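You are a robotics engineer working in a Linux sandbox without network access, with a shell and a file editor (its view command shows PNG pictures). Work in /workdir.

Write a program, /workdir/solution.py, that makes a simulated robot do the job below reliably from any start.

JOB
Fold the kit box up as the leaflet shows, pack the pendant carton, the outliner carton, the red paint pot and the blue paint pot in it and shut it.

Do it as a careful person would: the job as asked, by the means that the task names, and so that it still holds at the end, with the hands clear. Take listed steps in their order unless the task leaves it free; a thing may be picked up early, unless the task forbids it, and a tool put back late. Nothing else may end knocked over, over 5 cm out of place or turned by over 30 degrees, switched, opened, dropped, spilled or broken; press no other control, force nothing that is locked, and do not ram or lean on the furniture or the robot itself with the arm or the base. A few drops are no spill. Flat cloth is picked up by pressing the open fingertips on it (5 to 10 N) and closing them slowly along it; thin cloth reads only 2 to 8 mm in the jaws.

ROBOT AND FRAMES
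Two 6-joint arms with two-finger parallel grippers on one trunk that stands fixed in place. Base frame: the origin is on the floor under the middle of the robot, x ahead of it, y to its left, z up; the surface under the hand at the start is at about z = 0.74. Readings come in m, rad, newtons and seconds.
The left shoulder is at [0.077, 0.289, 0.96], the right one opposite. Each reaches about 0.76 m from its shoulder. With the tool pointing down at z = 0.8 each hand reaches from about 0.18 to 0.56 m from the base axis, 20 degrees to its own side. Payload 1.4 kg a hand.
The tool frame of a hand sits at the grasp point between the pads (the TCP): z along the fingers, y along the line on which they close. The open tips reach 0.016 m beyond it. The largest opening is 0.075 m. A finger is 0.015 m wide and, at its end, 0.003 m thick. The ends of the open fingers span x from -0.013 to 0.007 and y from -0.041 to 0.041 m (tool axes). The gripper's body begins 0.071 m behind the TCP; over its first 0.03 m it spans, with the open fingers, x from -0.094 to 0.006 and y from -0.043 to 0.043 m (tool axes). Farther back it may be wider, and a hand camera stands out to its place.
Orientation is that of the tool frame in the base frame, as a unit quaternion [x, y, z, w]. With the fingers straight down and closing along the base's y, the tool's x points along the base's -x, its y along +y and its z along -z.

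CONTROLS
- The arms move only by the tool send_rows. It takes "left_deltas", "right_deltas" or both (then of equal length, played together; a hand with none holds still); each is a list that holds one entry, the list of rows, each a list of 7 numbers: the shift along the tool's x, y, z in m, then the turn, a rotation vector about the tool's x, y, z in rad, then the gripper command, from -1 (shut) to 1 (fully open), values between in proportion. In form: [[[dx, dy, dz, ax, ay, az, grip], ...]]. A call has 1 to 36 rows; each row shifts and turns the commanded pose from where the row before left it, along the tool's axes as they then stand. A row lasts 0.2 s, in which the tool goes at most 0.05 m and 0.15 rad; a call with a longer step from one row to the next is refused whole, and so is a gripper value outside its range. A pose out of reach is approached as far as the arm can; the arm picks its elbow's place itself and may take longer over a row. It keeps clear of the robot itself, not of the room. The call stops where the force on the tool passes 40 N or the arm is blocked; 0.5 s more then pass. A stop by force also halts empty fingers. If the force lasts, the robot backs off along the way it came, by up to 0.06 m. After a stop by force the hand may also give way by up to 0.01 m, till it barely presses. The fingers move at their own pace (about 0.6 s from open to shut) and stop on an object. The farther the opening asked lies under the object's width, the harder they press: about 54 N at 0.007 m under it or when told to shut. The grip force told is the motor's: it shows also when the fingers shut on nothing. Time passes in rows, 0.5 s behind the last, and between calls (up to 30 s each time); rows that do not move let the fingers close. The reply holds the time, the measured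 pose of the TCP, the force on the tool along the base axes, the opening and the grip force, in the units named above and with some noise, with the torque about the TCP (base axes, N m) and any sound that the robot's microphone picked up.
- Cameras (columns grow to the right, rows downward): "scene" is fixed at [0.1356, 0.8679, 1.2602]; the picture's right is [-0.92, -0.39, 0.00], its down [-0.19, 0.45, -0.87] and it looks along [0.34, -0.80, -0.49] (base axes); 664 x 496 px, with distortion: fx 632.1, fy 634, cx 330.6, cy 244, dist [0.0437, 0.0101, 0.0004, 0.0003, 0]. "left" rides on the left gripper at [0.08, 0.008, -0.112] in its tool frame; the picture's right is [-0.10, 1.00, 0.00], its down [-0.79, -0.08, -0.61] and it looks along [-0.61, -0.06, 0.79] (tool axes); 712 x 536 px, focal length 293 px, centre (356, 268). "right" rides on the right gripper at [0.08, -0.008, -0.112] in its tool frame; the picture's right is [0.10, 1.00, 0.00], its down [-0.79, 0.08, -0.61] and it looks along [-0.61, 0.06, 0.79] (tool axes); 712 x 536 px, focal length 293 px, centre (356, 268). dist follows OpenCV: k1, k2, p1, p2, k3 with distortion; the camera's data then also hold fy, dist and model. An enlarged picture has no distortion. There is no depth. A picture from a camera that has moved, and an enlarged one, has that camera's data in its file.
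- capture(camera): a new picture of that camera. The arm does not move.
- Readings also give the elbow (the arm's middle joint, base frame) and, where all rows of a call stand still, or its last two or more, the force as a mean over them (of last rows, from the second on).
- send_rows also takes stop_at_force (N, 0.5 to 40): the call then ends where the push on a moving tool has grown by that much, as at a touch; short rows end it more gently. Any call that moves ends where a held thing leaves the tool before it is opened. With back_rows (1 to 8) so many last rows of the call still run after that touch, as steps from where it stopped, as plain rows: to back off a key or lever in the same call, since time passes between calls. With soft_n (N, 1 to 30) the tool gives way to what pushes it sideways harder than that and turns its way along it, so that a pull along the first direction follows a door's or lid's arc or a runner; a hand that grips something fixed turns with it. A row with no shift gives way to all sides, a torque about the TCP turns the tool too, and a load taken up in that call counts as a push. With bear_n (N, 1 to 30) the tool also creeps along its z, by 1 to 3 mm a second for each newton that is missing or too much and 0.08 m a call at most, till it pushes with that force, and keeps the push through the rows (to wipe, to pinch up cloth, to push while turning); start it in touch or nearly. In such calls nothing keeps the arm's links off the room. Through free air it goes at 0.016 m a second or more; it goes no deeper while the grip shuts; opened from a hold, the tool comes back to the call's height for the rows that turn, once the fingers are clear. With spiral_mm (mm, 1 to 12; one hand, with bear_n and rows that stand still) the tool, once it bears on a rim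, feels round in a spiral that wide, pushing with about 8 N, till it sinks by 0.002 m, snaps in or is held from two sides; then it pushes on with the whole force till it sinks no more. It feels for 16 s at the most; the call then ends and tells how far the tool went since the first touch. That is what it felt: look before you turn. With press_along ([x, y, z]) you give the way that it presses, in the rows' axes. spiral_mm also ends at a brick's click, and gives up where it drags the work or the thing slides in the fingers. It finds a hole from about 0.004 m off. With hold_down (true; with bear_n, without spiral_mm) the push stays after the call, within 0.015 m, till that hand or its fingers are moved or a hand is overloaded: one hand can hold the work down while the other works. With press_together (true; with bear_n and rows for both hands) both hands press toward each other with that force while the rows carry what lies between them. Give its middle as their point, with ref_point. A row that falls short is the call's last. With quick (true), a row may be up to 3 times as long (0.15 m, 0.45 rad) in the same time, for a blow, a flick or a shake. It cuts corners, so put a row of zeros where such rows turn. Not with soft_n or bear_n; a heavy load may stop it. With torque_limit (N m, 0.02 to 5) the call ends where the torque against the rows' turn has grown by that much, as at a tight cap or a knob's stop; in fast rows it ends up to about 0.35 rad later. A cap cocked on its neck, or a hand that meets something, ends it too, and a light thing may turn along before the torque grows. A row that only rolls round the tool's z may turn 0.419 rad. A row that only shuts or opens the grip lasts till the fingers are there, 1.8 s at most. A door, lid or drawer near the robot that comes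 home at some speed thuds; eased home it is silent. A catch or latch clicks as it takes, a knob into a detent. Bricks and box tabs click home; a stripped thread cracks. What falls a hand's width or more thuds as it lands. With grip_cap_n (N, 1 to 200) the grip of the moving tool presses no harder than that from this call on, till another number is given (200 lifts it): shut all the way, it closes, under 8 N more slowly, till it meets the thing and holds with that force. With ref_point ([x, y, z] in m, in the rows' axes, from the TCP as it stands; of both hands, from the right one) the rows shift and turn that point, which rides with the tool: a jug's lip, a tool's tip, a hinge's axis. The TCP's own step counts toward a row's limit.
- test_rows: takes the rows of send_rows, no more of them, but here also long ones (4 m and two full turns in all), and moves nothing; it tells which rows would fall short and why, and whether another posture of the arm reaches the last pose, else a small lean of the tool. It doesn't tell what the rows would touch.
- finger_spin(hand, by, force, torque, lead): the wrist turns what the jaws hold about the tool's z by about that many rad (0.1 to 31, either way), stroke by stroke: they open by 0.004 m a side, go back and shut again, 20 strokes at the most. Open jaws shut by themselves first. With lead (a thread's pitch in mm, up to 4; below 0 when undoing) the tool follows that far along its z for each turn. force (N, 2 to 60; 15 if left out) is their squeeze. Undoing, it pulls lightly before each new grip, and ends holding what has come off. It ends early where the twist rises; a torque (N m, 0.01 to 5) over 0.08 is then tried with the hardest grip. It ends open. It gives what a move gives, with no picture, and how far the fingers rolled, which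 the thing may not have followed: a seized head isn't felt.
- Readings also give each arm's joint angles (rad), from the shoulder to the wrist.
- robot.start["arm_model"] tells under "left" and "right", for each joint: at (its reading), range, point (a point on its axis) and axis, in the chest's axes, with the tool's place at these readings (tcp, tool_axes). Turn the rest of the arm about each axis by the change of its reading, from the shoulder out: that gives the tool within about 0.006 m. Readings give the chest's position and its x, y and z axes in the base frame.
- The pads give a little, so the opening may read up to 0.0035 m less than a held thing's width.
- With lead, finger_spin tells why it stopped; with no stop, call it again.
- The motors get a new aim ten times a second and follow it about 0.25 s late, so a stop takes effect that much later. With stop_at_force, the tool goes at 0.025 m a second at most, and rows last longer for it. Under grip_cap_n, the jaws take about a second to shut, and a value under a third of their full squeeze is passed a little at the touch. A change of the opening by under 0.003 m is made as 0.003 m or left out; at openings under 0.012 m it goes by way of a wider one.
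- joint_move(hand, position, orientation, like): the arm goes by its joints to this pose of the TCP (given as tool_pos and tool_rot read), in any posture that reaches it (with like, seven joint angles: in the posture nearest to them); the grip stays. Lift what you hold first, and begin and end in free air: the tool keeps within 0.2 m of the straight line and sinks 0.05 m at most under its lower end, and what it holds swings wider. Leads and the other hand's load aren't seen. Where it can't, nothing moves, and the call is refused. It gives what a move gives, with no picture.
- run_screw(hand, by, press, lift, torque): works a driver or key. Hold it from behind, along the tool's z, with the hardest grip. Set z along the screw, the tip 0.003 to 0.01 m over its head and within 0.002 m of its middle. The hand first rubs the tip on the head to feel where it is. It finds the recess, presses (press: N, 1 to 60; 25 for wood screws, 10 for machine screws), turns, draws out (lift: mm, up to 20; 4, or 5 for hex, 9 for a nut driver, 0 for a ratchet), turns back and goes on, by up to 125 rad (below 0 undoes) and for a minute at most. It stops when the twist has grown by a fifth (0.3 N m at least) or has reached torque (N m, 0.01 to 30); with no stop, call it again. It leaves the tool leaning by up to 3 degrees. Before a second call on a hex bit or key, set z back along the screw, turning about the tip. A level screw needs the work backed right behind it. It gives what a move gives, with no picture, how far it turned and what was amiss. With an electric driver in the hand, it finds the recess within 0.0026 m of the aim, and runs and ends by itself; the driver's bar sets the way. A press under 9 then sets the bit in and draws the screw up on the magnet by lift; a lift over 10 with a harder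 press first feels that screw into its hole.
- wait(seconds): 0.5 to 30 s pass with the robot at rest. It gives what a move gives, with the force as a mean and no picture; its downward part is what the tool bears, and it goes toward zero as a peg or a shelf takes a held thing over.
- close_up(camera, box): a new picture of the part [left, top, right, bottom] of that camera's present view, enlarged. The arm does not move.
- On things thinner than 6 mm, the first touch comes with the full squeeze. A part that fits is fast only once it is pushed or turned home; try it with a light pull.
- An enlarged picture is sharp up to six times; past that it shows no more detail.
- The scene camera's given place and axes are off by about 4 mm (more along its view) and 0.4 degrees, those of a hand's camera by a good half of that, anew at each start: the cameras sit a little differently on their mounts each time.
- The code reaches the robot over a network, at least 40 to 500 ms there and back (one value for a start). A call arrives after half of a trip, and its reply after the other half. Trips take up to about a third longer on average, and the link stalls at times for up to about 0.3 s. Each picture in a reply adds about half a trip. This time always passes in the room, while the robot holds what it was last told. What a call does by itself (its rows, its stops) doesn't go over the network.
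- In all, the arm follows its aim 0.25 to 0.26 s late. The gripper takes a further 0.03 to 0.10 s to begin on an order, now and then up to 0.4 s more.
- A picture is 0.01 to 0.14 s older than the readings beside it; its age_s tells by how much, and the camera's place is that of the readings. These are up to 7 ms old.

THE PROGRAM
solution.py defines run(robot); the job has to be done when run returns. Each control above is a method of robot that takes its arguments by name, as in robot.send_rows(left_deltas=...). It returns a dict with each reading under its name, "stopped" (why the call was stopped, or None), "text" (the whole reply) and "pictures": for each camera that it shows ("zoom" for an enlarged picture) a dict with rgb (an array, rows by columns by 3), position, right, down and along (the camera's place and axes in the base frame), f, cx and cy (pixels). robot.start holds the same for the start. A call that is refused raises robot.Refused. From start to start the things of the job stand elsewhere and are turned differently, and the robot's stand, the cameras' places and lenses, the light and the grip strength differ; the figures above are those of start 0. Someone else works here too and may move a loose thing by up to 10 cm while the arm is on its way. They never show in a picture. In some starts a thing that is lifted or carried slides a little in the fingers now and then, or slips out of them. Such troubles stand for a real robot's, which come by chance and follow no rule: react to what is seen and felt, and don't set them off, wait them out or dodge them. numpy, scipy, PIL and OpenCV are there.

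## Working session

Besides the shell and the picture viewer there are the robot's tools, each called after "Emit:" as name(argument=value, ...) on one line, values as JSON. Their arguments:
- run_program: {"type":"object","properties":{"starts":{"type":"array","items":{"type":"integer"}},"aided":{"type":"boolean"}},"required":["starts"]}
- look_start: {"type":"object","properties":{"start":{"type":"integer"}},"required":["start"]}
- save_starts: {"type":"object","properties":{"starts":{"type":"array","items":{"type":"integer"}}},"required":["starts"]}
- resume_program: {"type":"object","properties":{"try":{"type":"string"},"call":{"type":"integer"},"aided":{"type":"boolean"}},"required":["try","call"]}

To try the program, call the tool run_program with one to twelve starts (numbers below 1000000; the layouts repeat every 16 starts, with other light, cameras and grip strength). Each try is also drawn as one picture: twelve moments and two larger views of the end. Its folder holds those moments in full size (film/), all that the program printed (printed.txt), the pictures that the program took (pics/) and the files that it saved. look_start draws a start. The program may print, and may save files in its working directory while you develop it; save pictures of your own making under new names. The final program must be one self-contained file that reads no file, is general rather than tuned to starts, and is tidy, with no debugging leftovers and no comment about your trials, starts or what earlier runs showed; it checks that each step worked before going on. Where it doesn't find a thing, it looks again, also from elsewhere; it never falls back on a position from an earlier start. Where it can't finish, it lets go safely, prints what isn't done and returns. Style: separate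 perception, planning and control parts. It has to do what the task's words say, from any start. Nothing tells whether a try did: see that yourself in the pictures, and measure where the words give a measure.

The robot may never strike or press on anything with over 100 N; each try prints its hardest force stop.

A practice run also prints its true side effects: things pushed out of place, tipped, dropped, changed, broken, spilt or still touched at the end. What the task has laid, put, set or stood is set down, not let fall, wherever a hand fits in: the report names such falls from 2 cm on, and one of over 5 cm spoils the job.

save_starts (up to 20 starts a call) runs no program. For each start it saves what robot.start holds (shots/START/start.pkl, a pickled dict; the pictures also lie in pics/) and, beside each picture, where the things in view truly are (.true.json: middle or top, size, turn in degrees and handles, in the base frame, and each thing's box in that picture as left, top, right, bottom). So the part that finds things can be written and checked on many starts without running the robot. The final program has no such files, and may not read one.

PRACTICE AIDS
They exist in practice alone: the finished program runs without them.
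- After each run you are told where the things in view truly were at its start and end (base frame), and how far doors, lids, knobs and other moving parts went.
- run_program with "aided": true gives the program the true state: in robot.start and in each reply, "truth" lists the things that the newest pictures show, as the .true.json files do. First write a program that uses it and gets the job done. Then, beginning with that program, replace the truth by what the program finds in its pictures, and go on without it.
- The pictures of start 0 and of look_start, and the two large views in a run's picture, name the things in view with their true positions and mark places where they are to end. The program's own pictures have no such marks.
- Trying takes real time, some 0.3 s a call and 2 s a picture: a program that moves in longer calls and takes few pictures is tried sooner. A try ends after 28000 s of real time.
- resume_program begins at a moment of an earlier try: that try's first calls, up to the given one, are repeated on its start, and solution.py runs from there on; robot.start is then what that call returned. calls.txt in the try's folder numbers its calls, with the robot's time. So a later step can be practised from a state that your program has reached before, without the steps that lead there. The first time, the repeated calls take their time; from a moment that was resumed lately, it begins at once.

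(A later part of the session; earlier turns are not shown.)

Emit:
run_program(starts=[80,81,82,83,84,85,86,88,92,93])

```text
start 80: the program ran to its end; ended at 2691 s after 1029 calls; force stops 1, the hardest at 40 N; side effects: none; picture: runs/083_start80/film.png
truly, at the start (base frame, m): kit box middle [0.39, 0.134, 0.741], turned -17.0 degrees; pendant carton middle [0.564, -0.222, 0.75], turned -150.0 degrees; kit box inside top [0.391, 0.136, 0.743], turned -17.0 degrees; outliner carton middle [0.446, -0.129, 0.75], turned -173.0 degrees; red paint pot middle [0.59, -0.005, 0.752], turned 13.0 degrees; blue paint pot middle [0.33, -0.154, 0.752], turned -10.0 degrees; kit box left front ear middle [0.261, 0.061, 0.741], turned to -0.0 degrees (shut 90.0, open 0.0); kit box left side middle [0.292, 0.164, 0.741], turned to -0.0 degrees (shut 90.0, open 0.0); kit box front wall middle [0.359, 0.031, 0.741], turned to -0.0 degrees (shut 90.0, open 0.0); kit box wall top middle [0.35, 0.002, 0.741], turned to -0.0 degrees (shut 90.0, open 0.0); kit box inner wall middle [0.342, -0.026, 0.741], turned to -0.0 degrees (shut 90.0, open 0.0); kit box left back ear middle [0.323, 0.267, 0.741], turned to 0.0 degrees (shut 90.0, open 0.0); kit box right front ear middle [0.458, 0.002, 0.741], turned to -0.0 degrees (shut 90.0, open 0.0); kit box right side middle [0.489, 0.104, 0.741], turned to -0.0 degrees (shut 90.0, open 0.0); kit box back wall middle [0.422, 0.238, 0.741], turned to -0.0 degrees (shut 90.0, open 0.0); kit box right back ear middle [0.52, 0.207, 0.741], turned to 0.0 degrees (shut 90.0, open 0.0)
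truly, at the end (base frame, m): kit box middle [0.371, 0.014, 0.741], turned 0.0 degrees; pendant carton middle [0.345, 0.048, 0.753], turned 0.0 degrees; kit box inside top [0.371, 0.015, 0.743], turned 0.0 degrees; outliner carton middle [0.389, -0.3, 0.75], turned -170.0 degrees; red paint pot middle [0.59, -0.005, 0.752], turned 13.0 degrees; blue paint pot middle [0.29, -0.262, 0.752], turned -10.0 degrees; kit box lid flap middle [0.372, 0.269, 0.873], turned to 59.9 degrees (shut 90.0, open 0.0); kit box left lid wing middle [0.301, 0.197, 0.83], turned to 93.1 degrees (shut 90.0, open 0.0); kit box lid middle [0.371, 0.205, 0.811], turned to -0.4 degrees (shut 90.0, open 0.0); kit box right lid wing middle [0.445, 0.197, 0.83], turned to 85.0 degrees (shut 90.0, open 0.0); kit box back wall middle [0.371, 0.118, 0.756], turned to 32.5 degrees (shut 90.0, open 0.0); kit box left back ear middle [0.323, 0.093, 0.768], turned to 88.6 degrees (shut 90.0, open 0.0); kit box wall top middle [0.37, -0.065, 0.794], turned to 91.5 degrees (shut 90.0, open 0.0); kit box right back ear middle [0.418, 0.094, 0.768], turned to 85.5 degrees (shut 90.0, open 0.0); kit box front wall middle [0.37, -0.068, 0.768], turned to 89.5 degrees (shut 90.0, open 0.0); kit box inner wall middle [0.37, -0.061, 0.768], turned to 87.7 degrees (shut 90.0, open 0.0)
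truly, parts that move: kit box left front ear turns from 90 (shut) to 0 (open) degrees: -0 at the start, -6.8 to 162.6 on the way, 89.6 at the end; kit box left side turns from 90 (shut) to 0 (open) degrees: -0 at the start, -0 to 137.9 on the way, 89.3 at the end; kit box front wall turns from 90 (shut) to 0 (open) degrees: -0 at the start, -0.3 to 92.1 on the way, 89.5 at the end; kit box wall top turns from 90 (shut) to 0 (open) degrees: -0 at the start, -0.2 to 93.5 on the way, 91.5 at the end; kit box inner wall turns from 90 (shut) to 0 (open) degrees: -0 at the start, -0.1 to 124.1 on the way, 87.7 at the end; kit box left back ear turns from 90 (shut) to 0 (open) degrees: 0 at the start, -6.8 to 148.7 on the way, 88.6 at the end; kit box right front ear turns from 90 (shut) to 0 (open) degrees: -0 at the start, -3.2 to 145.9 on the way, 89.6 at the end; kit box right side turns from 90 (shut) to 0 (open) degrees: -0 at the start, -0 to 136.1 on the way, 89.4 at the end

start 81: the program ran to its end; ended at 2445 s after 944 calls; force stops 1, the hardest at 40 N; side effects: none; picture: runs/083_start81/film.png
truly, at the start (base frame, m): kit box middle [0.444, -0.022, 0.741], turned 3.0 degrees; pendant carton middle [0.312, -0.241, 0.75], turned 121.0 degrees; kit box inside top [0.444, -0.02, 0.743], turned 3.0 degrees; outliner carton middle [0.489, -0.314, 0.75], turned 147.0 degrees; red paint pot middle [0.315, -0.37, 0.752], turned -9.0 degrees; blue paint pot middle [0.598, -0.253, 0.752], turned -165.0 degrees; kit box left side middle [0.341, -0.027, 0.741], turned to -0.0 degrees (shut 90.0, open 0.0); kit box left back ear middle [0.336, 0.08, 0.741], turned to 0.0 degrees (shut 90.0, open 0.0); kit box left front ear middle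 [0.347, -0.135, 0.741], turned to -0.0 degrees (shut 90.0, open 0.0); kit box left lid wing middle [0.341, 0.188, 0.741], turned to 0.0 degrees (shut 90.0, open 0.0); kit box back wall middle [0.438, 0.086, 0.741], turned to -0.0 degrees (shut 90.0, open 0.0); kit box lid middle [0.433, 0.189, 0.741], turned to 0.0 degrees (shut 90.0, open 0.0); kit box front wall middle [0.45, -0.13, 0.741], turned to -0.0 degrees (shut 90.0, open 0.0); kit box inner wall middle [0.453, -0.189, 0.741], turned to -0.0 degrees (shut 90.0, open 0.0); kit box wall top middle [0.451, -0.16, 0.741], turned to -0.0 degrees (shut 90.0, open 0.0); kit box right side middle [0.547, -0.017, 0.741], turned to -0.0 degrees (shut 90.0, open 0.0)
truly, at the end (base frame, m): kit box middle [0.368, 0.021, 0.741], turned 0.0 degrees; pendant carton middle [0.342, 0.057, 0.753], turned -89.0 degrees; kit box inside top [0.368, 0.023, 0.743], turned 0.0 degrees; outliner carton middle [0.489, -0.314, 0.75], turned 147.0 degrees; red paint pot middle [0.315, -0.37, 0.752], turned -9.0 degrees; blue paint pot middle [0.598, -0.253, 0.752], turned -165.0 degrees; kit box lid flap middle [0.366, 0.276, 0.874], turned to 59.3 degrees (shut 90.0, open 0.0); kit box left lid wing middle [0.296, 0.203, 0.83], turned to 92.8 degrees (shut 90.0, open 0.0); kit box lid middle [0.367, 0.212, 0.811], turned to -0.5 degrees (shut 90.0, open 0.0); kit box right lid wing middle [0.437, 0.204, 0.83], turned to 96.1 degrees (shut 90.0, open 0.0); kit box back wall middle [0.367, 0.125, 0.756], turned to 32.8 degrees (shut 90.0, open 0.0); kit box left back ear middle [0.32, 0.098, 0.768], turned to 90.7 degrees (shut 90.0, open 0.0); kit box wall top middle [0.369, -0.058, 0.794], turned to 92.0 degrees (shut 90.0,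 open 0.0); kit box right back ear middle [0.415, 0.101, 0.768], turned to 87.9 degrees (shut 90.0, open 0.0); kit box left front ear middle [0.321, -0.058, 0.768], turned to 89.6 degrees (shut 90.0, open 0.0); kit box front wall middle [0.369, -0.061, 0.768], turned to 89.5 degrees (shut 90.0, open 0.0)
truly, parts that move: kit box left side turns from 90 (shut) to 0 (open) degrees: -0 at the start, -0 to 136.7 on the way, 89.4 at the end; kit box left back ear turns from 90 (shut) to 0 (open) degrees: 0 at the start, -4.3 to 153.2 on the way, 90.7 at the end; kit box left front ear turns from 90 (shut) to 0 (open) degrees: -0 at the start, -4.4 to 144.7 on the way, 89.6 at the end; kit box left lid wing turns from 90 (shut) to 0 (open) degrees: 0 at the start, 0 to 155.1 on the way, 92.8 at the end; kit box back wall turns from 90 (shut) to 0 (open) degrees: -0 at the start, -0.6 to 76.1 on the way, 32.8 at the end; kit box lid turns from 90 (shut) to 0 (open) degrees: 0 at the start, -0.5 to 12.2 on the way, -0.5 at the end; kit box front wall turns from 90 (shut) to 0 (open) degrees: -0 at the start, -0.2 to 90.8 on the way, 89.5 at the end; kit box inner wall turns from 90 (shut) to 0 (open) degrees: -0 at the start, -0 to 124.2 on the way, 87.2 at the end

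start 82: the program ran to its end; ended at 2103 s after 857 calls; force stops 1, the hardest at 40 N; side effects: none; picture: runs/083_start82/film.png
truly, at the start (base frame, m): kit box middle [0.353, 0.021, 0.741], turned 6.0 degrees; pendant carton middle [0.511, -0.253, 0.75], turned -118.0 degrees; kit box inside top [0.353, 0.023, 0.743], turned 6.0 degrees; outliner carton middle [0.425, -0.324, 0.75], turned 69.0 degrees; red paint pot middle [0.3, -0.248, 0.752], turned 129.0 degrees; blue paint pot middle [0.24, -0.404, 0.752], turned -111.0 degrees; kit box left side middle [0.25, 0.01, 0.741], turned to -0.0 degrees (shut 90.0, open 0.0); kit box left back ear middle [0.239, 0.117, 0.741], turned to 0.0 degrees (shut 90.0, open 0.0); kit box left front ear middle [0.263, -0.097, 0.741], turned to -0.0 degrees (shut 90.0, open 0.0); kit box back wall middle [0.341, 0.129, 0.741], turned to -0.0 degrees (shut 90.0, open 0.0); kit box front wall middle [0.365, -0.086, 0.741], turned to -0.0 degrees (shut 90.0, open 0.0); kit box wall top middle [0.368, -0.116, 0.741], turned to -0.0 degrees (shut 90.0, open 0.0); kit box right side middle [0.455, 0.033, 0.741], turned to -0.0 degrees (shut 90.0, open 0.0); kit box inner wall middle [0.372, -0.145, 0.741], turned to -0.0 degrees (shut 90.0, open 0.0); kit box right back ear middle [0.443, 0.14, 0.741], turned to 0.0 degrees (shut 90.0, open 0.0); kit box left lid wing middle [0.237, 0.224, 0.741], turned to 0.0 degrees (shut 90.0, open 0.0)
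truly, at the end (base frame, m): kit box middle [0.368, 0.021, 0.741], turned -1.0 degrees; pendant carton middle [0.342, 0.053, 0.753], turned -1.0 degrees; kit box inside top [0.368, 0.023, 0.743], turned -1.0 degrees; outliner carton middle [0.425, -0.324, 0.75], turned 69.0 degrees; red paint pot middle [0.3, -0.248, 0.752], turned 129.0 degrees; blue paint pot middle [0.24, -0.404, 0.752], turned -111.0 degrees; kit box lid flap middle [0.371, 0.277, 0.871], turned to 60.8 degrees (shut 90.0, open 0.0); kit box left lid wing middle [0.301, 0.206, 0.829], turned to 96.6 degrees (shut 90.0, open 0.0); kit box lid middle [0.371, 0.213, 0.81], turned to -0.7 degrees (shut 90.0, open 0.0); kit box right lid wing middle [0.441, 0.204, 0.829], turned to 93.4 degrees (shut 90.0, open 0.0); kit box left back ear middle [0.321, 0.103, 0.768], turned to 84.1 degrees (shut 90.0, open 0.0); kit box back wall middle [0.369, 0.125, 0.756], turned to 32.0 degrees (shut 90.0, open 0.0); kit box right back ear middle [0.417, 0.101, 0.768], turned to 85.4 degrees (shut 90.0, open 0.0); kit box wall top middle [0.367, -0.058, 0.795], turned to 87.4 degrees (shut 90.0, open 0.0); kit box left front ear middle [0.319, -0.057, 0.768], turned to 89.6 degrees (shut 90.0, open 0.0); kit box front wall middle [0.367, -0.061, 0.768], turned to 89.5 degrees (shut 90.0, open 0.0)
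truly, parts that move: kit box left side turns from 90 (shut) to 0 (open) degrees: -0 at the start, -0 to 138.7 on the way, 89.1 at the end; kit box left back ear turns from 90 (shut) to 0 (open) degrees: 0 at the start, -8.4 to 144.3 on the way, 84.1 at the end; kit box left front ear turns from 90 (shut) to 0 (open) degrees: -0 at the start, -8.4 to 158.5 on the way, 89.6 at the end; kit box back wall turns from 90 (shut) to 0 (open) degrees: -0 at the start, -1.1 to 75 on the way, 32 at the end; kit box front wall turns from 90 (shut) to 0 (open) degrees: -0 at the start, -0.3 to 91.9 on the way, 89.5 at the end; kit box wall top turns from 90 (shut) to 0 (open) degrees: -0 at the start, -0.1 to 89.6 on the way, 87.4 at the end; kit box right side turns from 90 (shut) to 0 (open) degrees: -0 at the start, -0 to 138.8 on the way, 89.2 at the end; kit box inner wall turns from 90 (shut) to 0 (open) degrees: -0 at the start, -0.1 to 124.5 on the way, 91.8 at the end

start 83: the program ran to its end; ended at 2442 s after 924 calls; force stops 0; side effects: none; picture: runs/083_start83/film.png
truly, at the start (base frame, m): kit box middle [0.476, 0.111, 0.741], turned 11.0 degrees; pendant carton middle [0.465, -0.229, 0.75], turned 135.0 degrees; kit box inside top [0.475, 0.112, 0.743], turned 11.0 degrees; outliner carton middle [0.503, -0.137, 0.75], turned 15.0 degrees; red paint pot middle [0.488, -0.309, 0.752], turned -92.0 degrees; blue paint pot middle [0.64, -0.234, 0.752], turned -90.0 degrees; kit box left side middle [0.374, 0.092, 0.741], turned to -0.0 degrees (shut 90.0, open 0.0); kit box left back ear middle [0.354, 0.197, 0.741], turned to 0.0 degrees (shut 90.0, open 0.0); kit box left front ear middle [0.394, -0.014, 0.741], turned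 to -0.0 degrees (shut 90.0, open 0.0); kit box back wall middle [0.455, 0.217, 0.741], turned to -0.0 degrees (shut 90.0, open 0.0); kit box front wall middle [0.496, 0.004, 0.741], turned to -0.0 degrees (shut 90.0, open 0.0); kit box wall top middle [0.501, -0.025, 0.741], turned to -0.0 degrees (shut 90.0, open 0.0); kit box left lid wing middle [0.345, 0.304, 0.741], turned to 0.0 degrees (shut 90.0, open 0.0); kit box inner wall middle [0.507, -0.054, 0.741], turned to -0.0 degrees (shut 90.0, open 0.0); kit box lid middle [0.436, 0.318, 0.741], turned to 0.0 degrees (shut 90.0, open 0.0); kit box right side middle [0.577, 0.13, 0.741], turned to -0.0 degrees (shut 90.0, open 0.0)
truly, at the end (base frame, m): kit box middle [0.366, 0.016, 0.741], turned 0.0 degrees; pendant carton middle [0.341, 0.052, 0.753], turned 180.0 degrees; kit box inside top [0.366, 0.018, 0.743], turned 0.0 degrees; outliner carton middle [0.371, -0.304, 0.75], turned 11.0 degrees; red paint pot middle [0.488, -0.309, 0.752], turned -92.0 degrees; blue paint pot middle [0.64, -0.234, 0.752], turned -90.0 degrees; kit box lid flap middle [0.367, 0.275, 0.866], turned to 63.1 degrees (shut 90.0, open 0.0); kit box left lid wing middle [0.296, 0.203, 0.825], turned to 94.9 degrees (shut 90.0, open 0.0); kit box lid middle [0.366, 0.21, 0.806], turned to -0.7 degrees (shut 90.0, open 0.0); kit box right lid wing middle [0.436, 0.203, 0.825], turned to 97.6 degrees (shut 90.0, open 0.0); kit box back wall middle [0.366, 0.121, 0.755], turned to 30.3 degrees (shut 90.0, open 0.0); kit box left back ear middle [0.319, 0.094, 0.768], turned to 90.9 degrees (shut 90.0, open 0.0); kit box wall top middle [0.366, -0.063, 0.795], turned to 89.5 degrees (shut 90.0, open 0.0); kit box right back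 ear middle [0.414, 0.095, 0.768], turned to 87.9 degrees (shut 90.0, open 0.0); kit box front wall middle [0.366, -0.066, 0.768], turned to 89.5 degrees (shut 90.0, open 0.0); kit box inner wall middle [0.366, -0.059, 0.768], turned to 89.7 degrees (shut 90.0, open 0.0)
truly, parts that move: kit box left side turns from 90 (shut) to 0 (open) degrees: -0 at the start, -0 to 134.2 on the way, 89.2 at the end; kit box left back ear turns from 90 (shut) to 0 (open) degrees: 0 at the start, -0.2 to 153.5 on the way, 90.9 at the end; kit box left front ear turns from 90 (shut) to 0 (open) degrees: -0 at the start, -0.3 to 155.6 on the way, 89.6 at the end; kit box back wall turns from 90 (shut) to 0 (open) degrees: -0 at the start, -1.6 to 71.7 on the way, 30.3 at the end; kit box front wall turns from 90 (shut) to 0 (open) degrees: -0 at the start, -0.3 to 91.9 on the way, 89.5 at the end; kit box wall top turns from 90 (shut) to 0 (open) degrees: -0 at the start, -0.1 to 91.7 on the way, 89.5 at the end; kit box left lid wing turns from 90 (shut) to 0 (open) degrees: 0 at the start, 0 to 158.4 on the way, 94.9 at the end; kit box inner wall turns from 90 (shut) to 0 (open) degrees: -0 at the start, -0.1 to 124 on the way, 89.7 at the end

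start 84: the program ran to its end; ended at 2338 s after 964 calls; force stops 1, the hardest at 40 N; side effects: none; picture: runs/083_start84/film.png
truly, at the start (base frame, m): kit box middle [0.327, 0.16, 0.741], turned -4.0 degrees; pendant carton middle [0.49, 0.003, 0.75], turned 132.0 degrees; kit box inside top [0.327, 0.162, 0.743], turned -4.0 degrees; outliner carton middle [0.422, -0.104, 0.75], turned 100.0 degrees; red paint pot middle [0.301, -0.139, 0.752], turned -104.0 degrees; blue paint pot middle [0.543, -0.153, 0.752], turned 22.0 degrees; kit box back wall middle [0.334, 0.268, 0.741], turned to -0.0 degrees (shut 90.0, open 0.0); kit box right side middle [0.43, 0.154, 0.741], turned to -0.0 degrees (shut 90.0, open 0.0); kit box inner wall middle [0.317, -0.007, 0.741], turned to -0.0 degrees (shut 90.0, open 0.0); kit box right back ear middle [0.437, 0.261, 0.741], turned to 0.0 degrees (shut 90.0, open 0.0); kit box left side middle [0.224, 0.167, 0.741], turned to -0.0 degrees (shut 90.0, open 0.0); kit box wall top middle [0.319, 0.022, 0.741], turned to -0.0 degrees (shut 90.0, open 0.0); kit box front wall middle [0.321, 0.052, 0.741], turned to -0.0 degrees (shut 90.0, open 0.0); kit box left back ear middle [0.231, 0.274, 0.741], turned to 0.0 degrees (shut 90.0, open 0.0); kit box right front ear middle [0.423, 0.046, 0.741], turned to -0.0 degrees (shut 90.0, open 0.0); kit box lid middle [0.341, 0.371, 0.741], turned to 0.0 degrees (shut 90.0, open 0.0)
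truly, at the end (base frame, m): kit box middle [0.373, 0.02, 0.741], turned 1.0 degrees; pendant carton middle [0.35, 0.055, 0.753], turned -179.0 degrees; kit box inside top [0.373, 0.022, 0.743], turned 1.0 degrees; outliner carton middle [0.268, -0.282, 0.75], turned 100.0 degrees; red paint pot middle [0.352, -0.239, 0.752], turned -104.0 degrees; blue paint pot middle [0.543, -0.153, 0.752], turned 22.0 degrees; kit box lid flap middle [0.37, 0.279, 0.866], turned to 63.5 degrees (shut 90.0, open 0.0); kit box left lid wing middle [0.301, 0.206, 0.825], turned to 96.1 degrees (shut 90.0, open 0.0); kit box lid middle [0.371, 0.214, 0.806], turned to -0.5 degrees (shut 90.0, open 0.0); kit box right lid wing middle [0.442, 0.208, 0.825], turned to 93.7 degrees (shut 90.0, open 0.0); kit box back wall middle [0.372, 0.125, 0.755], turned to 30.2 degrees (shut 90.0, open 0.0); kit box left back ear middle [0.325, 0.098, 0.768], turned to 89.2 degrees (shut 90.0, open 0.0); kit box right back ear middle [0.42, 0.099, 0.768], turned to 88.8 degrees (shut 90.0, open 0.0); kit box wall top middle [0.374, -0.058, 0.794], turned to 92.3 degrees (shut 90.0, open 0.0); kit box front wall middle [0.374, -0.062, 0.768], turned to 89.5 degrees (shut 90.0, open 0.0); kit box inner wall middle [0.374, -0.055, 0.768], turned to 87.0 degrees (shut 90.0, open 0.0)
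truly, parts that move: kit box back wall turns from 90 (shut) to 0 (open) degrees: -0 at the start, -1.4 to 70.8 on the way, 30.2 at the end; kit box right side turns from 90 (shut) to 0 (open) degrees: -0 at the start, -0 to 134.3 on the way, 89.4 at the end; kit box inner wall turns from 90 (shut) to 0 (open) degrees: -0 at the start, -0.1 to 123.7 on the way, 87 at the end; kit box right back ear turns from 90 (shut) to 0 (open) degrees: 0 at the start, -0.3 to 150.2 on the way, 88.8 at the end; kit box left side turns from 90 (shut) to 0 (open) degrees: -0 at the start, -0 to 136.5 on the way, 89.4 at the end; kit box wall top turns from 90 (shut) to 0 (open) degrees: -0 at the start, -0.1 to 94.8 on the way, 92.3 at the end; kit box front wall turns from 90 (shut) to 0 (open) degrees: -0 at the start, -0.3 to 91.5 on the way, 89.5 at the end; kit box left back ear turns from 90 (shut) to 0 (open) degrees: 0 at the start, -3.9 to 151.3 on the way, 89.2 at the end

start 85: the program ran to its end; ended at 2319 s after 940 calls; force stops 0; side effects: none; picture: runs/083_start85/film.png
truly, at the start (base frame, m): kit box middle [0.489, 0.15, 0.741], turned 12.0 degrees; pendant carton middle [0.624, -0.257, 0.75], turned 83.0 degrees; kit box inside top [0.489, 0.151, 0.743], turned 12.0 degrees; outliner carton middle [0.482, -0.213, 0.75], turned 164.0 degrees; red paint pot middle [0.315, -0.049, 0.752], turned -123.0 degrees; blue paint pot middle [0.298, -0.151, 0.752], turned -107.0 degrees; kit box left front ear middle [0.41, 0.023, 0.741], turned to -0.0 degrees (shut 90.0, open 0.0); kit box left side middle [0.388, 0.129, 0.741], turned to -0.0 degrees (shut 90.0, open 0.0); kit box inner wall middle [0.523, -0.015, 0.741], turned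 to -0.0 degrees (shut 90.0, open 0.0); kit box left back ear middle [0.367, 0.234, 0.741], turned to 0.0 degrees (shut 90.0, open 0.0); kit box wall top middle [0.517, 0.014, 0.741], turned to -0.0 degrees (shut 90.0, open 0.0); kit box front wall middle [0.511, 0.043, 0.741], turned to -0.0 degrees (shut 90.0, open 0.0); kit box back wall middle [0.467, 0.256, 0.741], turned to -0.0 degrees (shut 90.0, open 0.0); kit box left lid wing middle [0.356, 0.341, 0.741], turned to 0.0 degrees (shut 90.0, open 0.0); kit box right front ear middle [0.612, 0.065, 0.741], turned to -0.0 degrees (shut 90.0, open 0.0); kit box lid middle [0.447, 0.356, 0.741], turned to 0.0 degrees (shut 90.0, open 0.0)
truly, at the end (base frame, m): kit box middle [0.364, 0.013, 0.741], turned 0.0 degrees; pendant carton middle [0.339, 0.048, 0.753], turned 179.0 degrees; kit box inside top [0.364, 0.015, 0.743], turned 0.0 degrees; outliner carton middle [0.482, -0.213, 0.75], turned 164.0 degrees; red paint pot middle [0.368, -0.303, 0.752], turned -123.0 degrees; blue paint pot middle [0.289, -0.262, 0.752], turned -106.0 degrees; kit box lid flap middle [0.366, 0.272, 0.866], turned to 64.1 degrees (shut 90.0, open 0.0); kit box left lid wing middle [0.295, 0.201, 0.826], turned to 94.4 degrees (shut 90.0, open 0.0); kit box lid middle [0.365, 0.207, 0.806], turned to -0.6 degrees (shut 90.0, open 0.0); kit box right lid wing middle [0.435, 0.2, 0.826], turned to 96.5 degrees (shut 90.0, open 0.0); kit box back wall middle [0.364, 0.118, 0.755], turned to 30.4 degrees (shut 90.0, open 0.0); kit box left back ear middle [0.317, 0.09, 0.768], turned to 94.0 degrees (shut 90.0, open 0.0); kit box wall top middle [0.363, -0.065, 0.795], turned to 87.5 degrees (shut 90.0, open 0.0); kit box left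 front ear middle [0.315, -0.065, 0.768], turned to 89.6 degrees (shut 90.0, open 0.0); kit box right back ear middle [0.412, 0.091, 0.768], turned to 89.9 degrees (shut 90.0, open 0.0); kit box front wall middle [0.363, -0.068, 0.768], turned to 89.5 degrees (shut 90.0, open 0.0)
truly, parts that move: kit box left front ear turns from 90 (shut) to 0 (open) degrees: -0 at the start, -3.3 to 146.7 on the way, 89.6 at the end; kit box left side turns from 90 (shut) to 0 (open) degrees: -0 at the start, -0 to 136.2 on the way, 89.1 at the end; kit box inner wall turns from 90 (shut) to 0 (open) degrees: -0 at the start, -0 to 123.2 on the way, 91.7 at the end; kit box left back ear turns from 90 (shut) to 0 (open) degrees: 0 at the start, -3.3 to 158.6 on the way, 94 at the end; kit box wall top turns from 90 (shut) to 0 (open) degrees: -0 at the start, -0.7 to 89.8 on the way, 87.5 at the end; kit box front wall turns from 90 (shut) to 0 (open) degrees: -0 at the start, -0.2 to 90.6 on the way, 89.5 at the end; kit box back wall turns from 90 (shut) to 0 (open) degrees: -0 at the start, -1.4 to 71.5 on the way, 30.4 at the end; kit box left lid wing turns from 90 (shut) to 0 (open) degrees: 0 at the start, 0 to 157.7 on the way, 94.4 at the end

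start 86: the program ran to its end; ended at 2409 s after 939 calls; force stops 1, the hardest at 40 N; side effects: none; picture: runs/083_start86/film.png
truly, at the start (base frame, m): kit box middle [0.419, 0.052, 0.741], turned 30.0 degrees; pendant carton middle [0.592, -0.243, 0.75], turned -132.0 degrees; kit box inside top [0.418, 0.054, 0.743], turned 30.0 degrees; outliner carton middle [0.389, -0.195, 0.75], turned -139.0 degrees; red paint pot middle [0.241, -0.331, 0.752], turned 29.0 degrees; blue paint pot middle [0.491, -0.184, 0.752], turned -90.0 degrees; kit box left back ear middle [0.275, 0.093, 0.741], turned to 0.0 degrees (shut 90.0, open 0.0); kit box left side middle [0.329, 0.0, 0.741], turned to -0.0 degrees (shut 90.0, open 0.0); kit box back wall middle [0.364, 0.146, 0.741], turned to -0.0 degrees (shut 90.0, open 0.0); kit box left lid wing middle [0.231, 0.191, 0.741], turned to 0.0 degrees (shut 90.0, open 0.0); kit box left front ear middle [0.383, -0.093, 0.741], turned to -0.0 degrees (shut 90.0, open 0.0); kit box lid middle [0.312, 0.235, 0.741], turned to -0.0 degrees (shut 90.0, open 0.0); kit box inner wall middle [0.503, -0.093, 0.741], turned to -0.0 degrees (shut 90.0, open 0.0); kit box front wall middle [0.473, -0.041, 0.741], turned to -0.0 degrees (shut 90.0, open 0.0); kit box wall top middle [0.488, -0.067, 0.741], turned to -0.0 degrees (shut 90.0, open 0.0); kit box right back ear middle [0.454, 0.197, 0.741], turned to 0.0 degrees (shut 90.0, open 0.0)
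truly, at the end (base frame, m): kit box middle [0.37, 0.019, 0.741], turned 0.0 degrees; pendant carton middle [0.345, 0.054, 0.753], turned 0.0 degrees; kit box inside top [0.37, 0.02, 0.743], turned 0.0 degrees; outliner carton middle [0.389, -0.195, 0.75], turned -139.0 degrees; red paint pot middle [0.241, -0.331, 0.752], turned 29.0 degrees; blue paint pot middle [0.491, -0.184, 0.752], turned -90.0 degrees; kit box lid flap middle [0.371, 0.277, 0.868], turned to 62.1 degrees (shut 90.0, open 0.0); kit box left lid wing middle [0.301, 0.205, 0.826], turned to 97.4 degrees (shut 90.0, open 0.0); kit box lid middle [0.371, 0.212, 0.807], turned to -0.4 degrees (shut 90.0, open 0.0); kit box right lid wing middle [0.442, 0.204, 0.827], turned to 91.8 degrees (shut 90.0, open 0.0); kit box left back ear middle [0.323, 0.099, 0.768], turned to 85.3 degrees (shut 90.0, open 0.0); kit box back wall middle [0.37, 0.123, 0.755], turned to 30.7 degrees (shut 90.0, open 0.0); kit box right back ear middle [0.418, 0.094, 0.768], turned to 95.1 degrees (shut 90.0, open 0.0); kit box wall top middle [0.37, -0.06, 0.795], turned to 87.3 degrees (shut 90.0, open 0.0); kit box left front ear middle [0.322, -0.06, 0.768], turned to 89.6 degrees (shut 90.0, open 0.0); kit box front wall middle [0.37, -0.063, 0.768], turned to 89.5 degrees (shut 90.0, open 0.0)
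truly, parts that move: kit box left back ear turns from 90 (shut) to 0 (open) degrees: 0 at the start, -8.8 to 143.3 on the way, 85.3 at the end; kit box left side turns from 90 (shut) to 0 (open) degrees: -0 at the start, -0 to 138.9 on the way, 89 at the end; kit box back wall turns from 90 (shut) to 0 (open) degrees: -0 at the start, -1 to 71.7 on the way, 30.7 at the end; kit box left lid wing turns from 90 (shut) to 0 (open) degrees: 0 at the start, 0 to 162.4 on the way, 97.4 at the end; kit box left front ear turns from 90 (shut) to 0 (open) degrees: -0 at the start, -8.9 to 144.1 on the way, 89.6 at the end; kit box lid turns from 90 (shut) to 0 (open) degrees: -0 at the start, -0.4 to 12.4 on the way, -0.4 at the end; kit box inner wall turns from 90 (shut) to 0 (open) degrees: -0 at the start, -0.1 to 123.2 on the way, 91.9 at the end; kit box front wall turns from 90 (shut) to 0 (open) degrees: -0 at the start, -0.3 to 90.6 on the way, 89.5 at the end

start 88: the program ran to its end; ended at 2464 s after 973 calls; force stops 0; side effects: none; picture: runs/083_start88/film.png
truly, at the start (base frame, m): kit box middle [0.436, 0.082, 0.741], turned 164.0 degrees; pendant carton middle [0.544, -0.275, 0.75], turned 136.0 degrees; kit box inside top [0.436, 0.08, 0.743], turned 164.0 degrees; outliner carton middle [0.332, -0.347, 0.75], turned 82.0 degrees; red paint pot middle [0.407, -0.347, 0.752], turned -13.0 degrees; blue paint pot middle [0.471, -0.435, 0.752], turned -120.0 degrees; kit box lid flap middle [0.351, -0.216, 0.741], turned to 0.0 degrees (shut 90.0, open 0.0); kit box right back ear middle [0.308, 0.007, 0.741], turned to 0.0 degrees (shut 90.0, open 0.0); kit box right lid wing middle [0.288, -0.099, 0.741], turned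 to 0.0 degrees (shut 90.0, open 0.0); kit box right side middle [0.337, 0.11, 0.741], turned to -0.0 degrees (shut 90.0, open 0.0); kit box lid middle [0.378, -0.121, 0.741], turned to 0.0 degrees (shut 90.0, open 0.0); kit box back wall middle [0.407, -0.022, 0.741], turned to -0.0 degrees (shut 90.0, open 0.0); kit box left lid wing middle [0.466, -0.15, 0.741], turned to 0.0 degrees (shut 90.0, open 0.0); kit box right front ear middle [0.367, 0.214, 0.741], turned to -0.0 degrees (shut 90.0, open 0.0); kit box left back ear middle [0.506, -0.05, 0.741], turned to 0.0 degrees (shut 90.0, open 0.0); kit box front wall middle [0.466, 0.186, 0.741], turned to -0.0 degrees (shut 90.0, open 0.0)
truly, at the end (base frame, m): kit box middle [0.374, -0.017, 0.741], turned 180.0 degrees; pendant carton middle [0.35, -0.05, 0.753], turned -180.0 degrees; kit box inside top [0.374, -0.019, 0.743], turned 180.0 degrees; outliner carton middle [0.575, -0.401, 0.75], turned 125.0 degrees; red paint pot middle [0.512, -0.401, 0.752], turned -13.0 degrees; blue paint pot middle [0.471, -0.435, 0.752], turned -120.0 degrees; kit box lid flap middle [0.372, -0.274, 0.869], turned to 62.5 degrees (shut 90.0, open 0.0); kit box right lid wing middle [0.303, -0.202, 0.827], turned to 97.4 degrees (shut 90.0, open 0.0); kit box lid middle [0.373, -0.21, 0.808], turned to -0.3 degrees (shut 90.0, open 0.0); kit box left lid wing middle [0.444, -0.203, 0.827], turned to 92.9 degrees (shut 90.0, open 0.0); kit box back wall middle [0.373, -0.121, 0.755], turned to 31.0 degrees (shut 90.0, open 0.0); kit box right back ear middle [0.326, -0.094, 0.768], turned to 92.3 degrees (shut 90.0, open 0.0); kit box wall top middle [0.374, 0.061, 0.795], turned to 87.6 degrees (shut 90.0, open 0.0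); kit box left back ear middle [0.421, -0.097, 0.768], turned to 86.3 degrees (shut 90.0, open 0.0); kit box right front ear middle [0.327, 0.062, 0.768], turned to 89.6 degrees (shut 90.0, open 0.0); kit box front wall middle [0.374, 0.065, 0.768], turned to 89.5 degrees (shut 90.0, open 0.0)
truly, parts that move: kit box lid flap turns from 90 (shut) to 0 (open) degrees: 0 at the start, 0 to 121.2 on the way, 62.5 at the end; kit box right back ear turns from 90 (shut) to 0 (open) degrees: 0 at the start, -5.5 to 156 on the way, 92.3 at the end; kit box right lid wing turns from 90 (shut) to 0 (open) degrees: 0 at the start, 0 to 162.4 on the way, 97.4 at the end; kit box right side turns from 90 (shut) to 0 (open) degrees: -0 at the start, -0 to 137.3 on the way, 89.1 at the end; kit box lid turns from 90 (shut) to 0 (open) degrees: 0 at the start, -0.3 to 12.5 on the way, -0.3 at the end; kit box back wall turns from 90 (shut) to 0 (open) degrees: -0 at the start, -1.2 to 72.2 on the way, 31 at the end; kit box left lid wing turns from 90 (shut) to 0 (open) degrees: 0 at the start, 0 to 155.6 on the way, 92.9 at the end; kit box right front ear turns from 90 (shut) to 0 (open) degrees: -0 at the start, -5.5 to 155.9 on the way, 89.6 at the end

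start 92: the program ran to its end; ended at 2277 s after 898 calls; force stops 0; side effects: none; picture: runs/083_start92/film.png
truly, at the start (base frame, m): kit box middle [0.388, 0.133, 0.741], turned -33.0 degrees; pendant carton middle [0.377, -0.26, 0.75], turned 34.0 degrees; kit box inside top [0.389, 0.134, 0.743], turned -33.0 degrees; outliner carton middle [0.569, -0.236, 0.75], turned -131.0 degrees; red paint pot middle [0.358, -0.175, 0.752], turned -16.0 degrees; blue paint pot middle [0.285, -0.202, 0.752], turned -153.0 degrees; kit box wall top middle [0.312, 0.017, 0.741], turned to -0.0 degrees (shut 90.0, open 0.0); kit box inner wall middle [0.296, -0.007, 0.741], turned to 0.0 degrees (shut 90.0, open 0.0); kit box front wall middle [0.328, 0.042, 0.741], turned to -0.0 degrees (shut 90.0, open 0.0); kit box left front ear middle [0.243, 0.099, 0.741], turned to -0.0 degrees (shut 90.0, open 0.0); kit box left side middle [0.301, 0.189, 0.741], turned to -0.0 degrees (shut 90.0, open 0.0); kit box right front ear middle [0.415, -0.014, 0.741], turned to -0.0 degrees (shut 90.0, open 0.0); kit box right side middle [0.474, 0.076, 0.741], turned to -0.0 degrees (shut 90.0, open 0.0); kit box back wall middle [0.447, 0.223, 0.741], turned to -0.0 degrees (shut 90.0, open 0.0); kit box left back ear middle [0.36, 0.279, 0.741], turned to 0.0 degrees (shut 90.0, open 0.0); kit box right back ear middle [0.533, 0.167, 0.741], turned to 0.0 degrees (shut 90.0, open 0.0)
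truly, at the end (base frame, m): kit box middle [0.37, 0.017, 0.741], turned 0.0 degrees; pendant carton middle [0.345, 0.053, 0.753], turned 91.0 degrees; kit box inside top [0.37, 0.019, 0.743], turned 0.0 degrees; outliner carton middle [0.569, -0.236, 0.75], turned -131.0 degrees; red paint pot middle [0.414, -0.339, 0.752], turned -16.0 degrees; blue paint pot middle [0.285, -0.202, 0.752], turned -153.0 degrees; kit box lid flap middle [0.369, 0.276, 0.865], turned to 65.3 degrees (shut 90.0, open 0.0); kit box left lid wing middle [0.299, 0.204, 0.825], turned to 95.3 degrees (shut 90.0, open 0.0); kit box lid middle [0.369, 0.211, 0.806], turned to -0.5 degrees (shut 90.0, open 0.0); kit box right lid wing middle [0.439, 0.205, 0.825], turned to 94.8 degrees (shut 90.0, open 0.0); kit box back wall middle [0.37, 0.122, 0.755], turned to 30.0 degrees (shut 90.0, open 0.0); kit box left back ear middle [0.322, 0.093, 0.768], turned to 93.3 degrees (shut 90.0, open 0.0); kit box wall top middle [0.371, -0.061, 0.795], turned to 90.2 degrees (shut 90.0, open 0.0); kit box right back ear middle [0.417, 0.096, 0.768], turned to 88.6 degrees (shut 90.0, open 0.0); kit box front wall middle [0.371, -0.065, 0.768], turned to 89.5 degrees (shut 90.0, open 0.0); kit box inner wall middle [0.371, -0.058, 0.768], turned to 89.0 degrees (shut 90.0, open 0.0)
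truly, parts that move: kit box wall top turns from 90 (shut) to 0 (open) degrees: -0 at the start, -0.1 to 92.6 on the way, 90.2 at the end; kit box inner wall turns from 90 (shut) to 0 (open) degrees: 0 at the start, 0 to 122.4 on the way, 89 at the end; kit box front wall turns from 90 (shut) to 0 (open) degrees: -0 at the start, -0.3 to 91.6 on the way, 89.5 at the end; kit box left front ear turns from 90 (shut) to 0 (open) degrees: -0 at the start, -5.9 to 157 on the way, 89.6 at the end; kit box left side turns from 90 (shut) to 0 (open) degrees: -0 at the start, -0 to 137.5 on the way, 89.2 at the end; kit box right front ear turns from 90 (shut) to 0 (open) degrees: -0 at the start, -9.7 to 144.3 on the way, 89.6 at the end; kit box right side turns from 90 (shut) to 0 (open) degrees: -0 at the start, -0 to 139.4 on the way, 89.2 at the end; kit box back wall turns from 90 (shut) to 0 (open) degrees: -0 at the start, -1.6 to 70.5 on the way, 30 at the end

start 93: the program ran to its end; ended at 2630 s after 1047 calls; force stops 0; side effects: none; picture: runs/083_start93/film.png
truly, at the start (base frame, m): kit box middle [0.481, -0.054, 0.741], turned 10.0 degrees; pendant carton middle [0.617, -0.298, 0.75], turned -176.0 degrees; kit box inside top [0.481, -0.053, 0.743], turned 10.0 degrees; outliner carton middle [0.444, -0.366, 0.75], turned 154.0 degrees; red paint pot middle [0.59, -0.379, 0.752], turned -123.0 degrees; blue paint pot middle [0.356, -0.256, 0.752], turned -105.0 degrees; kit box left back ear middle [0.361, 0.033, 0.741], turned to 0.0 degrees (shut 90.0, open 0.0); kit box left side middle [0.38, -0.072, 0.741], turned to -0.0 degrees (shut 90.0, open 0.0); kit box left lid wing middle [0.353, 0.141, 0.741], turned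 to 0.0 degrees (shut 90.0, open 0.0); kit box left front ear middle [0.399, -0.178, 0.741], turned to -0.0 degrees (shut 90.0, open 0.0); kit box back wall middle [0.462, 0.052, 0.741], turned to -0.0 degrees (shut 90.0, open 0.0); kit box lid middle [0.444, 0.154, 0.741], turned to 0.0 degrees (shut 90.0, open 0.0); kit box inner wall middle [0.511, -0.219, 0.741], turned to -0.0 degrees (shut 90.0, open 0.0); kit box wall top middle [0.506, -0.19, 0.741], turned to -0.0 degrees (shut 90.0, open 0.0); kit box front wall middle [0.501, -0.161, 0.741], turned to -0.0 degrees (shut 90.0, open 0.0); kit box lid flap middle [0.427, 0.25, 0.741], turned to 0.0 degrees (shut 90.0, open 0.0)
truly, at the end (base frame, m): kit box middle [0.366, 0.02, 0.741], turned -1.0 degrees; pendant carton middle [0.342, 0.057, 0.753], turned -91.0 degrees; kit box inside top [0.366, 0.022, 0.743], turned -1.0 degrees; outliner carton middle [0.444, -0.366, 0.75], turned 154.0 degrees; red paint pot middle [0.59, -0.379, 0.752], turned -123.0 degrees; blue paint pot middle [0.356, -0.256, 0.752], turned -105.0 degrees; kit box lid flap middle [0.369, 0.28, 0.867], turned to 62.0 degrees (shut 90.0, open 0.0); kit box left lid wing middle [0.299, 0.208, 0.826], turned to 97.6 degrees (shut 90.0, open 0.0); kit box lid middle [0.368, 0.214, 0.807], turned to -0.6 degrees (shut 90.0, open 0.0); kit box right lid wing middle [0.439, 0.206, 0.826], turned to 91.8 degrees (shut 90.0, open 0.0); kit box back wall middle [0.367, 0.125, 0.755], turned to 30.5 degrees (shut 90.0, open 0.0); kit box left back ear middle [0.319, 0.098, 0.768], turned to 93.1 degrees (shut 90.0, open 0.0); kit box wall top middle [0.365, -0.058, 0.795], turned to 87.8 degrees (shut 90.0, open 0.0); kit box right back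 ear middle [0.414, 0.099, 0.768], turned to 88.2 degrees (shut 90.0, open 0.0); kit box front wall middle [0.365, -0.061, 0.768], turned to 89.5 degrees (shut 90.0, open 0.0); kit box inner wall middle [0.365, -0.054, 0.769], turned to 91.4 degrees (shut 90.0, open 0.0)
truly, parts that move: kit box left back ear turns from 90 (shut) to 0 (open) degrees: 0 at the start, -6.2 to 157.4 on the way, 93.1 at the end; kit box left side turns from 90 (shut) to 0 (open) degrees: -0 at the start, -0 to 137.7 on the way, 89.1 at the end; kit box left lid wing turns from 90 (shut) to 0 (open) degrees: 0 at the start, 0 to 162.8 on the way, 97.6 at the end; kit box left front ear turns from 90 (shut) to 0 (open) degrees: -0 at the start, -6.2 to 160 on the way, 89.6 at the end; kit box back wall turns from 90 (shut) to 0 (open) degrees: -0 at the start, -1.4 to 71.6 on the way, 30.5 at the end; kit box lid turns from 90 (shut) to 0 (open) degrees: 0 at the start, -0.6 to 12.6 on the way, -0.6 at the end; kit box inner wall turns from 90 (shut) to 0 (open) degrees: -0 at the start, -0 to 124.3 on the way, 91.4 at the end; kit box wall top turns from 90 (shut) to 0 (open) degrees: -0 at the start, -0.5 to 90.1 on the way, 87.8 at the end
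```

```bash
cd /workdir && tail -12 runs/083_start80/log.txt | cut -c1-200; for d in runs/083_*; do echo "$d $(grep -c KeyError $d/log.txt)"; grep -h "  latch\|STOP\|Trying\|TROUBLE" $d/log.txt | cut -c1-110 | sed 's/true None None//' | tr '\n' ';' | sed 's/  latch True//g'; echo; done
```

```text
  File "solution.py", line 3027, in run
    job.room.start_afresh();action()
                            ~~~~~~^^
  File "solution.py", line 3146, in _packing
    try: _pack(job,name);DROP['left']=None;print('  PACKED',_where(name))
                                                            ~~~~~~^^^^^^
  File "solution.py", line 3138, in _where
    t=SPY.things[name];B=SPY.rig.room.box;return '%s true %s tilt %s yaw %s'%(name[:4],I(B.local(np.array(t['centre'])*1e3)),t['tilt'],t['yaw'])
      ~~~~~~~~~~^^^^^^
KeyError: 'pendant carton'

end call 1029 t 2691
runs/083_start80 1
STOP 108 stopped in row 3 (left hand): the held thing left the tool; the commanded pose is now the ;STOP 271 stopped in row 4 (right hand): the force on the tool passed its limit at 40 N (the reading;Trying again: the right arm did not get through: stopped in row 4 (right hand): the force on the tool passed i; 93/f90 96/f86 ; 92/f89 80/f64 ;STOP 769 stopped in row 3 (left hand): the held thing left the tool; the commanded pose is now the ; 91/f90 85/f80 ; 95/f90 91/f85 ; 93/f90 91/f85 ; 95/f90 96/f86 ; 96/f89 95/f86 ;
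runs/083_start81 1
STOP 281 stopped in row 2 (right hand): the force on the tool passed its limit at 40 N (the reading;Trying again: the right arm did not get through: stopped in row 2 (right hand): the force on the tool passed i; 95/f90 95/f87 ; 88/f90 95/f85 ; 91/f90 94/f88 ; 92/f90 92/f86 ; 92/f90 92/f88 ; 89/f89 94/f88 ; 90/f90 92/f86 ;
runs/083_start82 1
STOP 207 stopped in row 5 (left hand): the force on the tool passed its limit at 40 N (the readings;Trying again: the left arm did not get through: stopped in row 5 (left hand): the force on the tool passed its; 92/f89 90/f83 ; 95/f90 91/f88 ; 93/f90 92/f88 ; 88/f90 92/f85 ; 92/f90 92/f88 ; 89/f90 93/f88 ; 91/f90 95/f88 ;
runs/083_start83 1
 88/f90 91/f84 ; 94/f90 91/f83 ;STOP 672 stopped in row 3 (left hand): the held thing left the tool; the commanded pose is now the ;STOP 674 stopped in row 3 (left hand): the held thing left the tool; the commanded pose is now the ; 93/f90 91/f82 ; 91/f90 76/f71 ; 91/f90 78/f59 ; 89/f90 76/f57 ; 89/f90 76/f57 ;
runs/083_start84 1
STOP 566 stopped in row 3 (right hand): the held thing left the tool; the commanded pose is now the;STOP 567 stopped in row 3 (right hand): the held thing left the tool; the commanded pose is now the; 97/f90 84/f68 ; 94/f90 96/f86 ; 93/f89 93/f88 ;STOP 739 stopped in row 2 (left hand): the force on the tool passed its limit at 40 N (the readings;Trying again: the left arm did not get through: stopped in row 2 (left hand): the force on the tool passed its; 96/f90 82/f71 ; 94/f90 83/f72 ; 96/f90 80/f69 ; 97/f90 82/f65 ;
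runs/083_start85 1
 86/f90 87/f84 ; 90/f90 90/f84 ; 92/f90 82/f79 ; 92/f89 76/f57 ;STOP 790 stopped in row 3 (left hand): the held thing left the tool; the commanded pose is now the ; 92/f90 77/f57 ; 89/f90 93/f89 ; 93/f90 93/f87 ;
runs/083_start86 1
Trying again: the left arm did not get through: row 14 (row 14: the arm would meet the other arm; short by 0.0; 91/f90 79/f54 ; 93/f90 92/f84 ; 96/f90 95/f87 ;STOP 726 stopped in row 2 (left hand): the force on the tool passed its limit at 40 N (the readings;Trying again: the left arm did not get through: stopped in row 2 (left hand): the force on the tool passed its; 92/f90 90/f85 ; 90/f90 90/f86 ; 92/f89 94/f87 ; 91/f89 91/f87 ;
runs/083_start88 1
STOP 302 stopped in row 3 (left hand): the held thing left the tool; the commanded pose is now the ; 95/f89 95/f89 ; 94/f90 94/f88 ; 94/f90 91/f86 ; 96/f90 97/f87 ; 95/f90 97/f88 ; 95/f90 95/f88 ; 96/f90 95/f86 ;
runs/083_start92 1
 87/f90 86/f80 ; 97/f90 87/f77 ;STOP 639 stopped in row 3 (left hand): the held thing left the tool; the commanded pose is now the ;STOP 641 stopped in row 3 (left hand): the held thing left the tool; the commanded pose is now the ; 96/f90 83/f70 ; 89/f90 86/f79 ; 90/f90 80/f74 ; 90/f90 80/f73 ; 89/f90 79/f66 ;
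runs/083_start93 1
 90/f90 86/f84 ; 93/f90 90/f82 ;STOP 761 stopped in row 3 (left hand): the held thing left the tool; the commanded pose is now the ;STOP 763 stopped in row 3 (left hand): the held thing left the tool; the commanded pose is now the ; 92/f90 91/f82 ; 91/f90 93/f87 ;STOP 863 stopped in row 3 (left hand): the held thing left the tool; the commanded pose is now the ;STOP 889 stopped in row 3 (left hand): the held thing left the tool; the commanded pose is now the ; 92/f90 83/f58 ; 90/f89 80/f56 ; 93/f90 82/f56 ;
```

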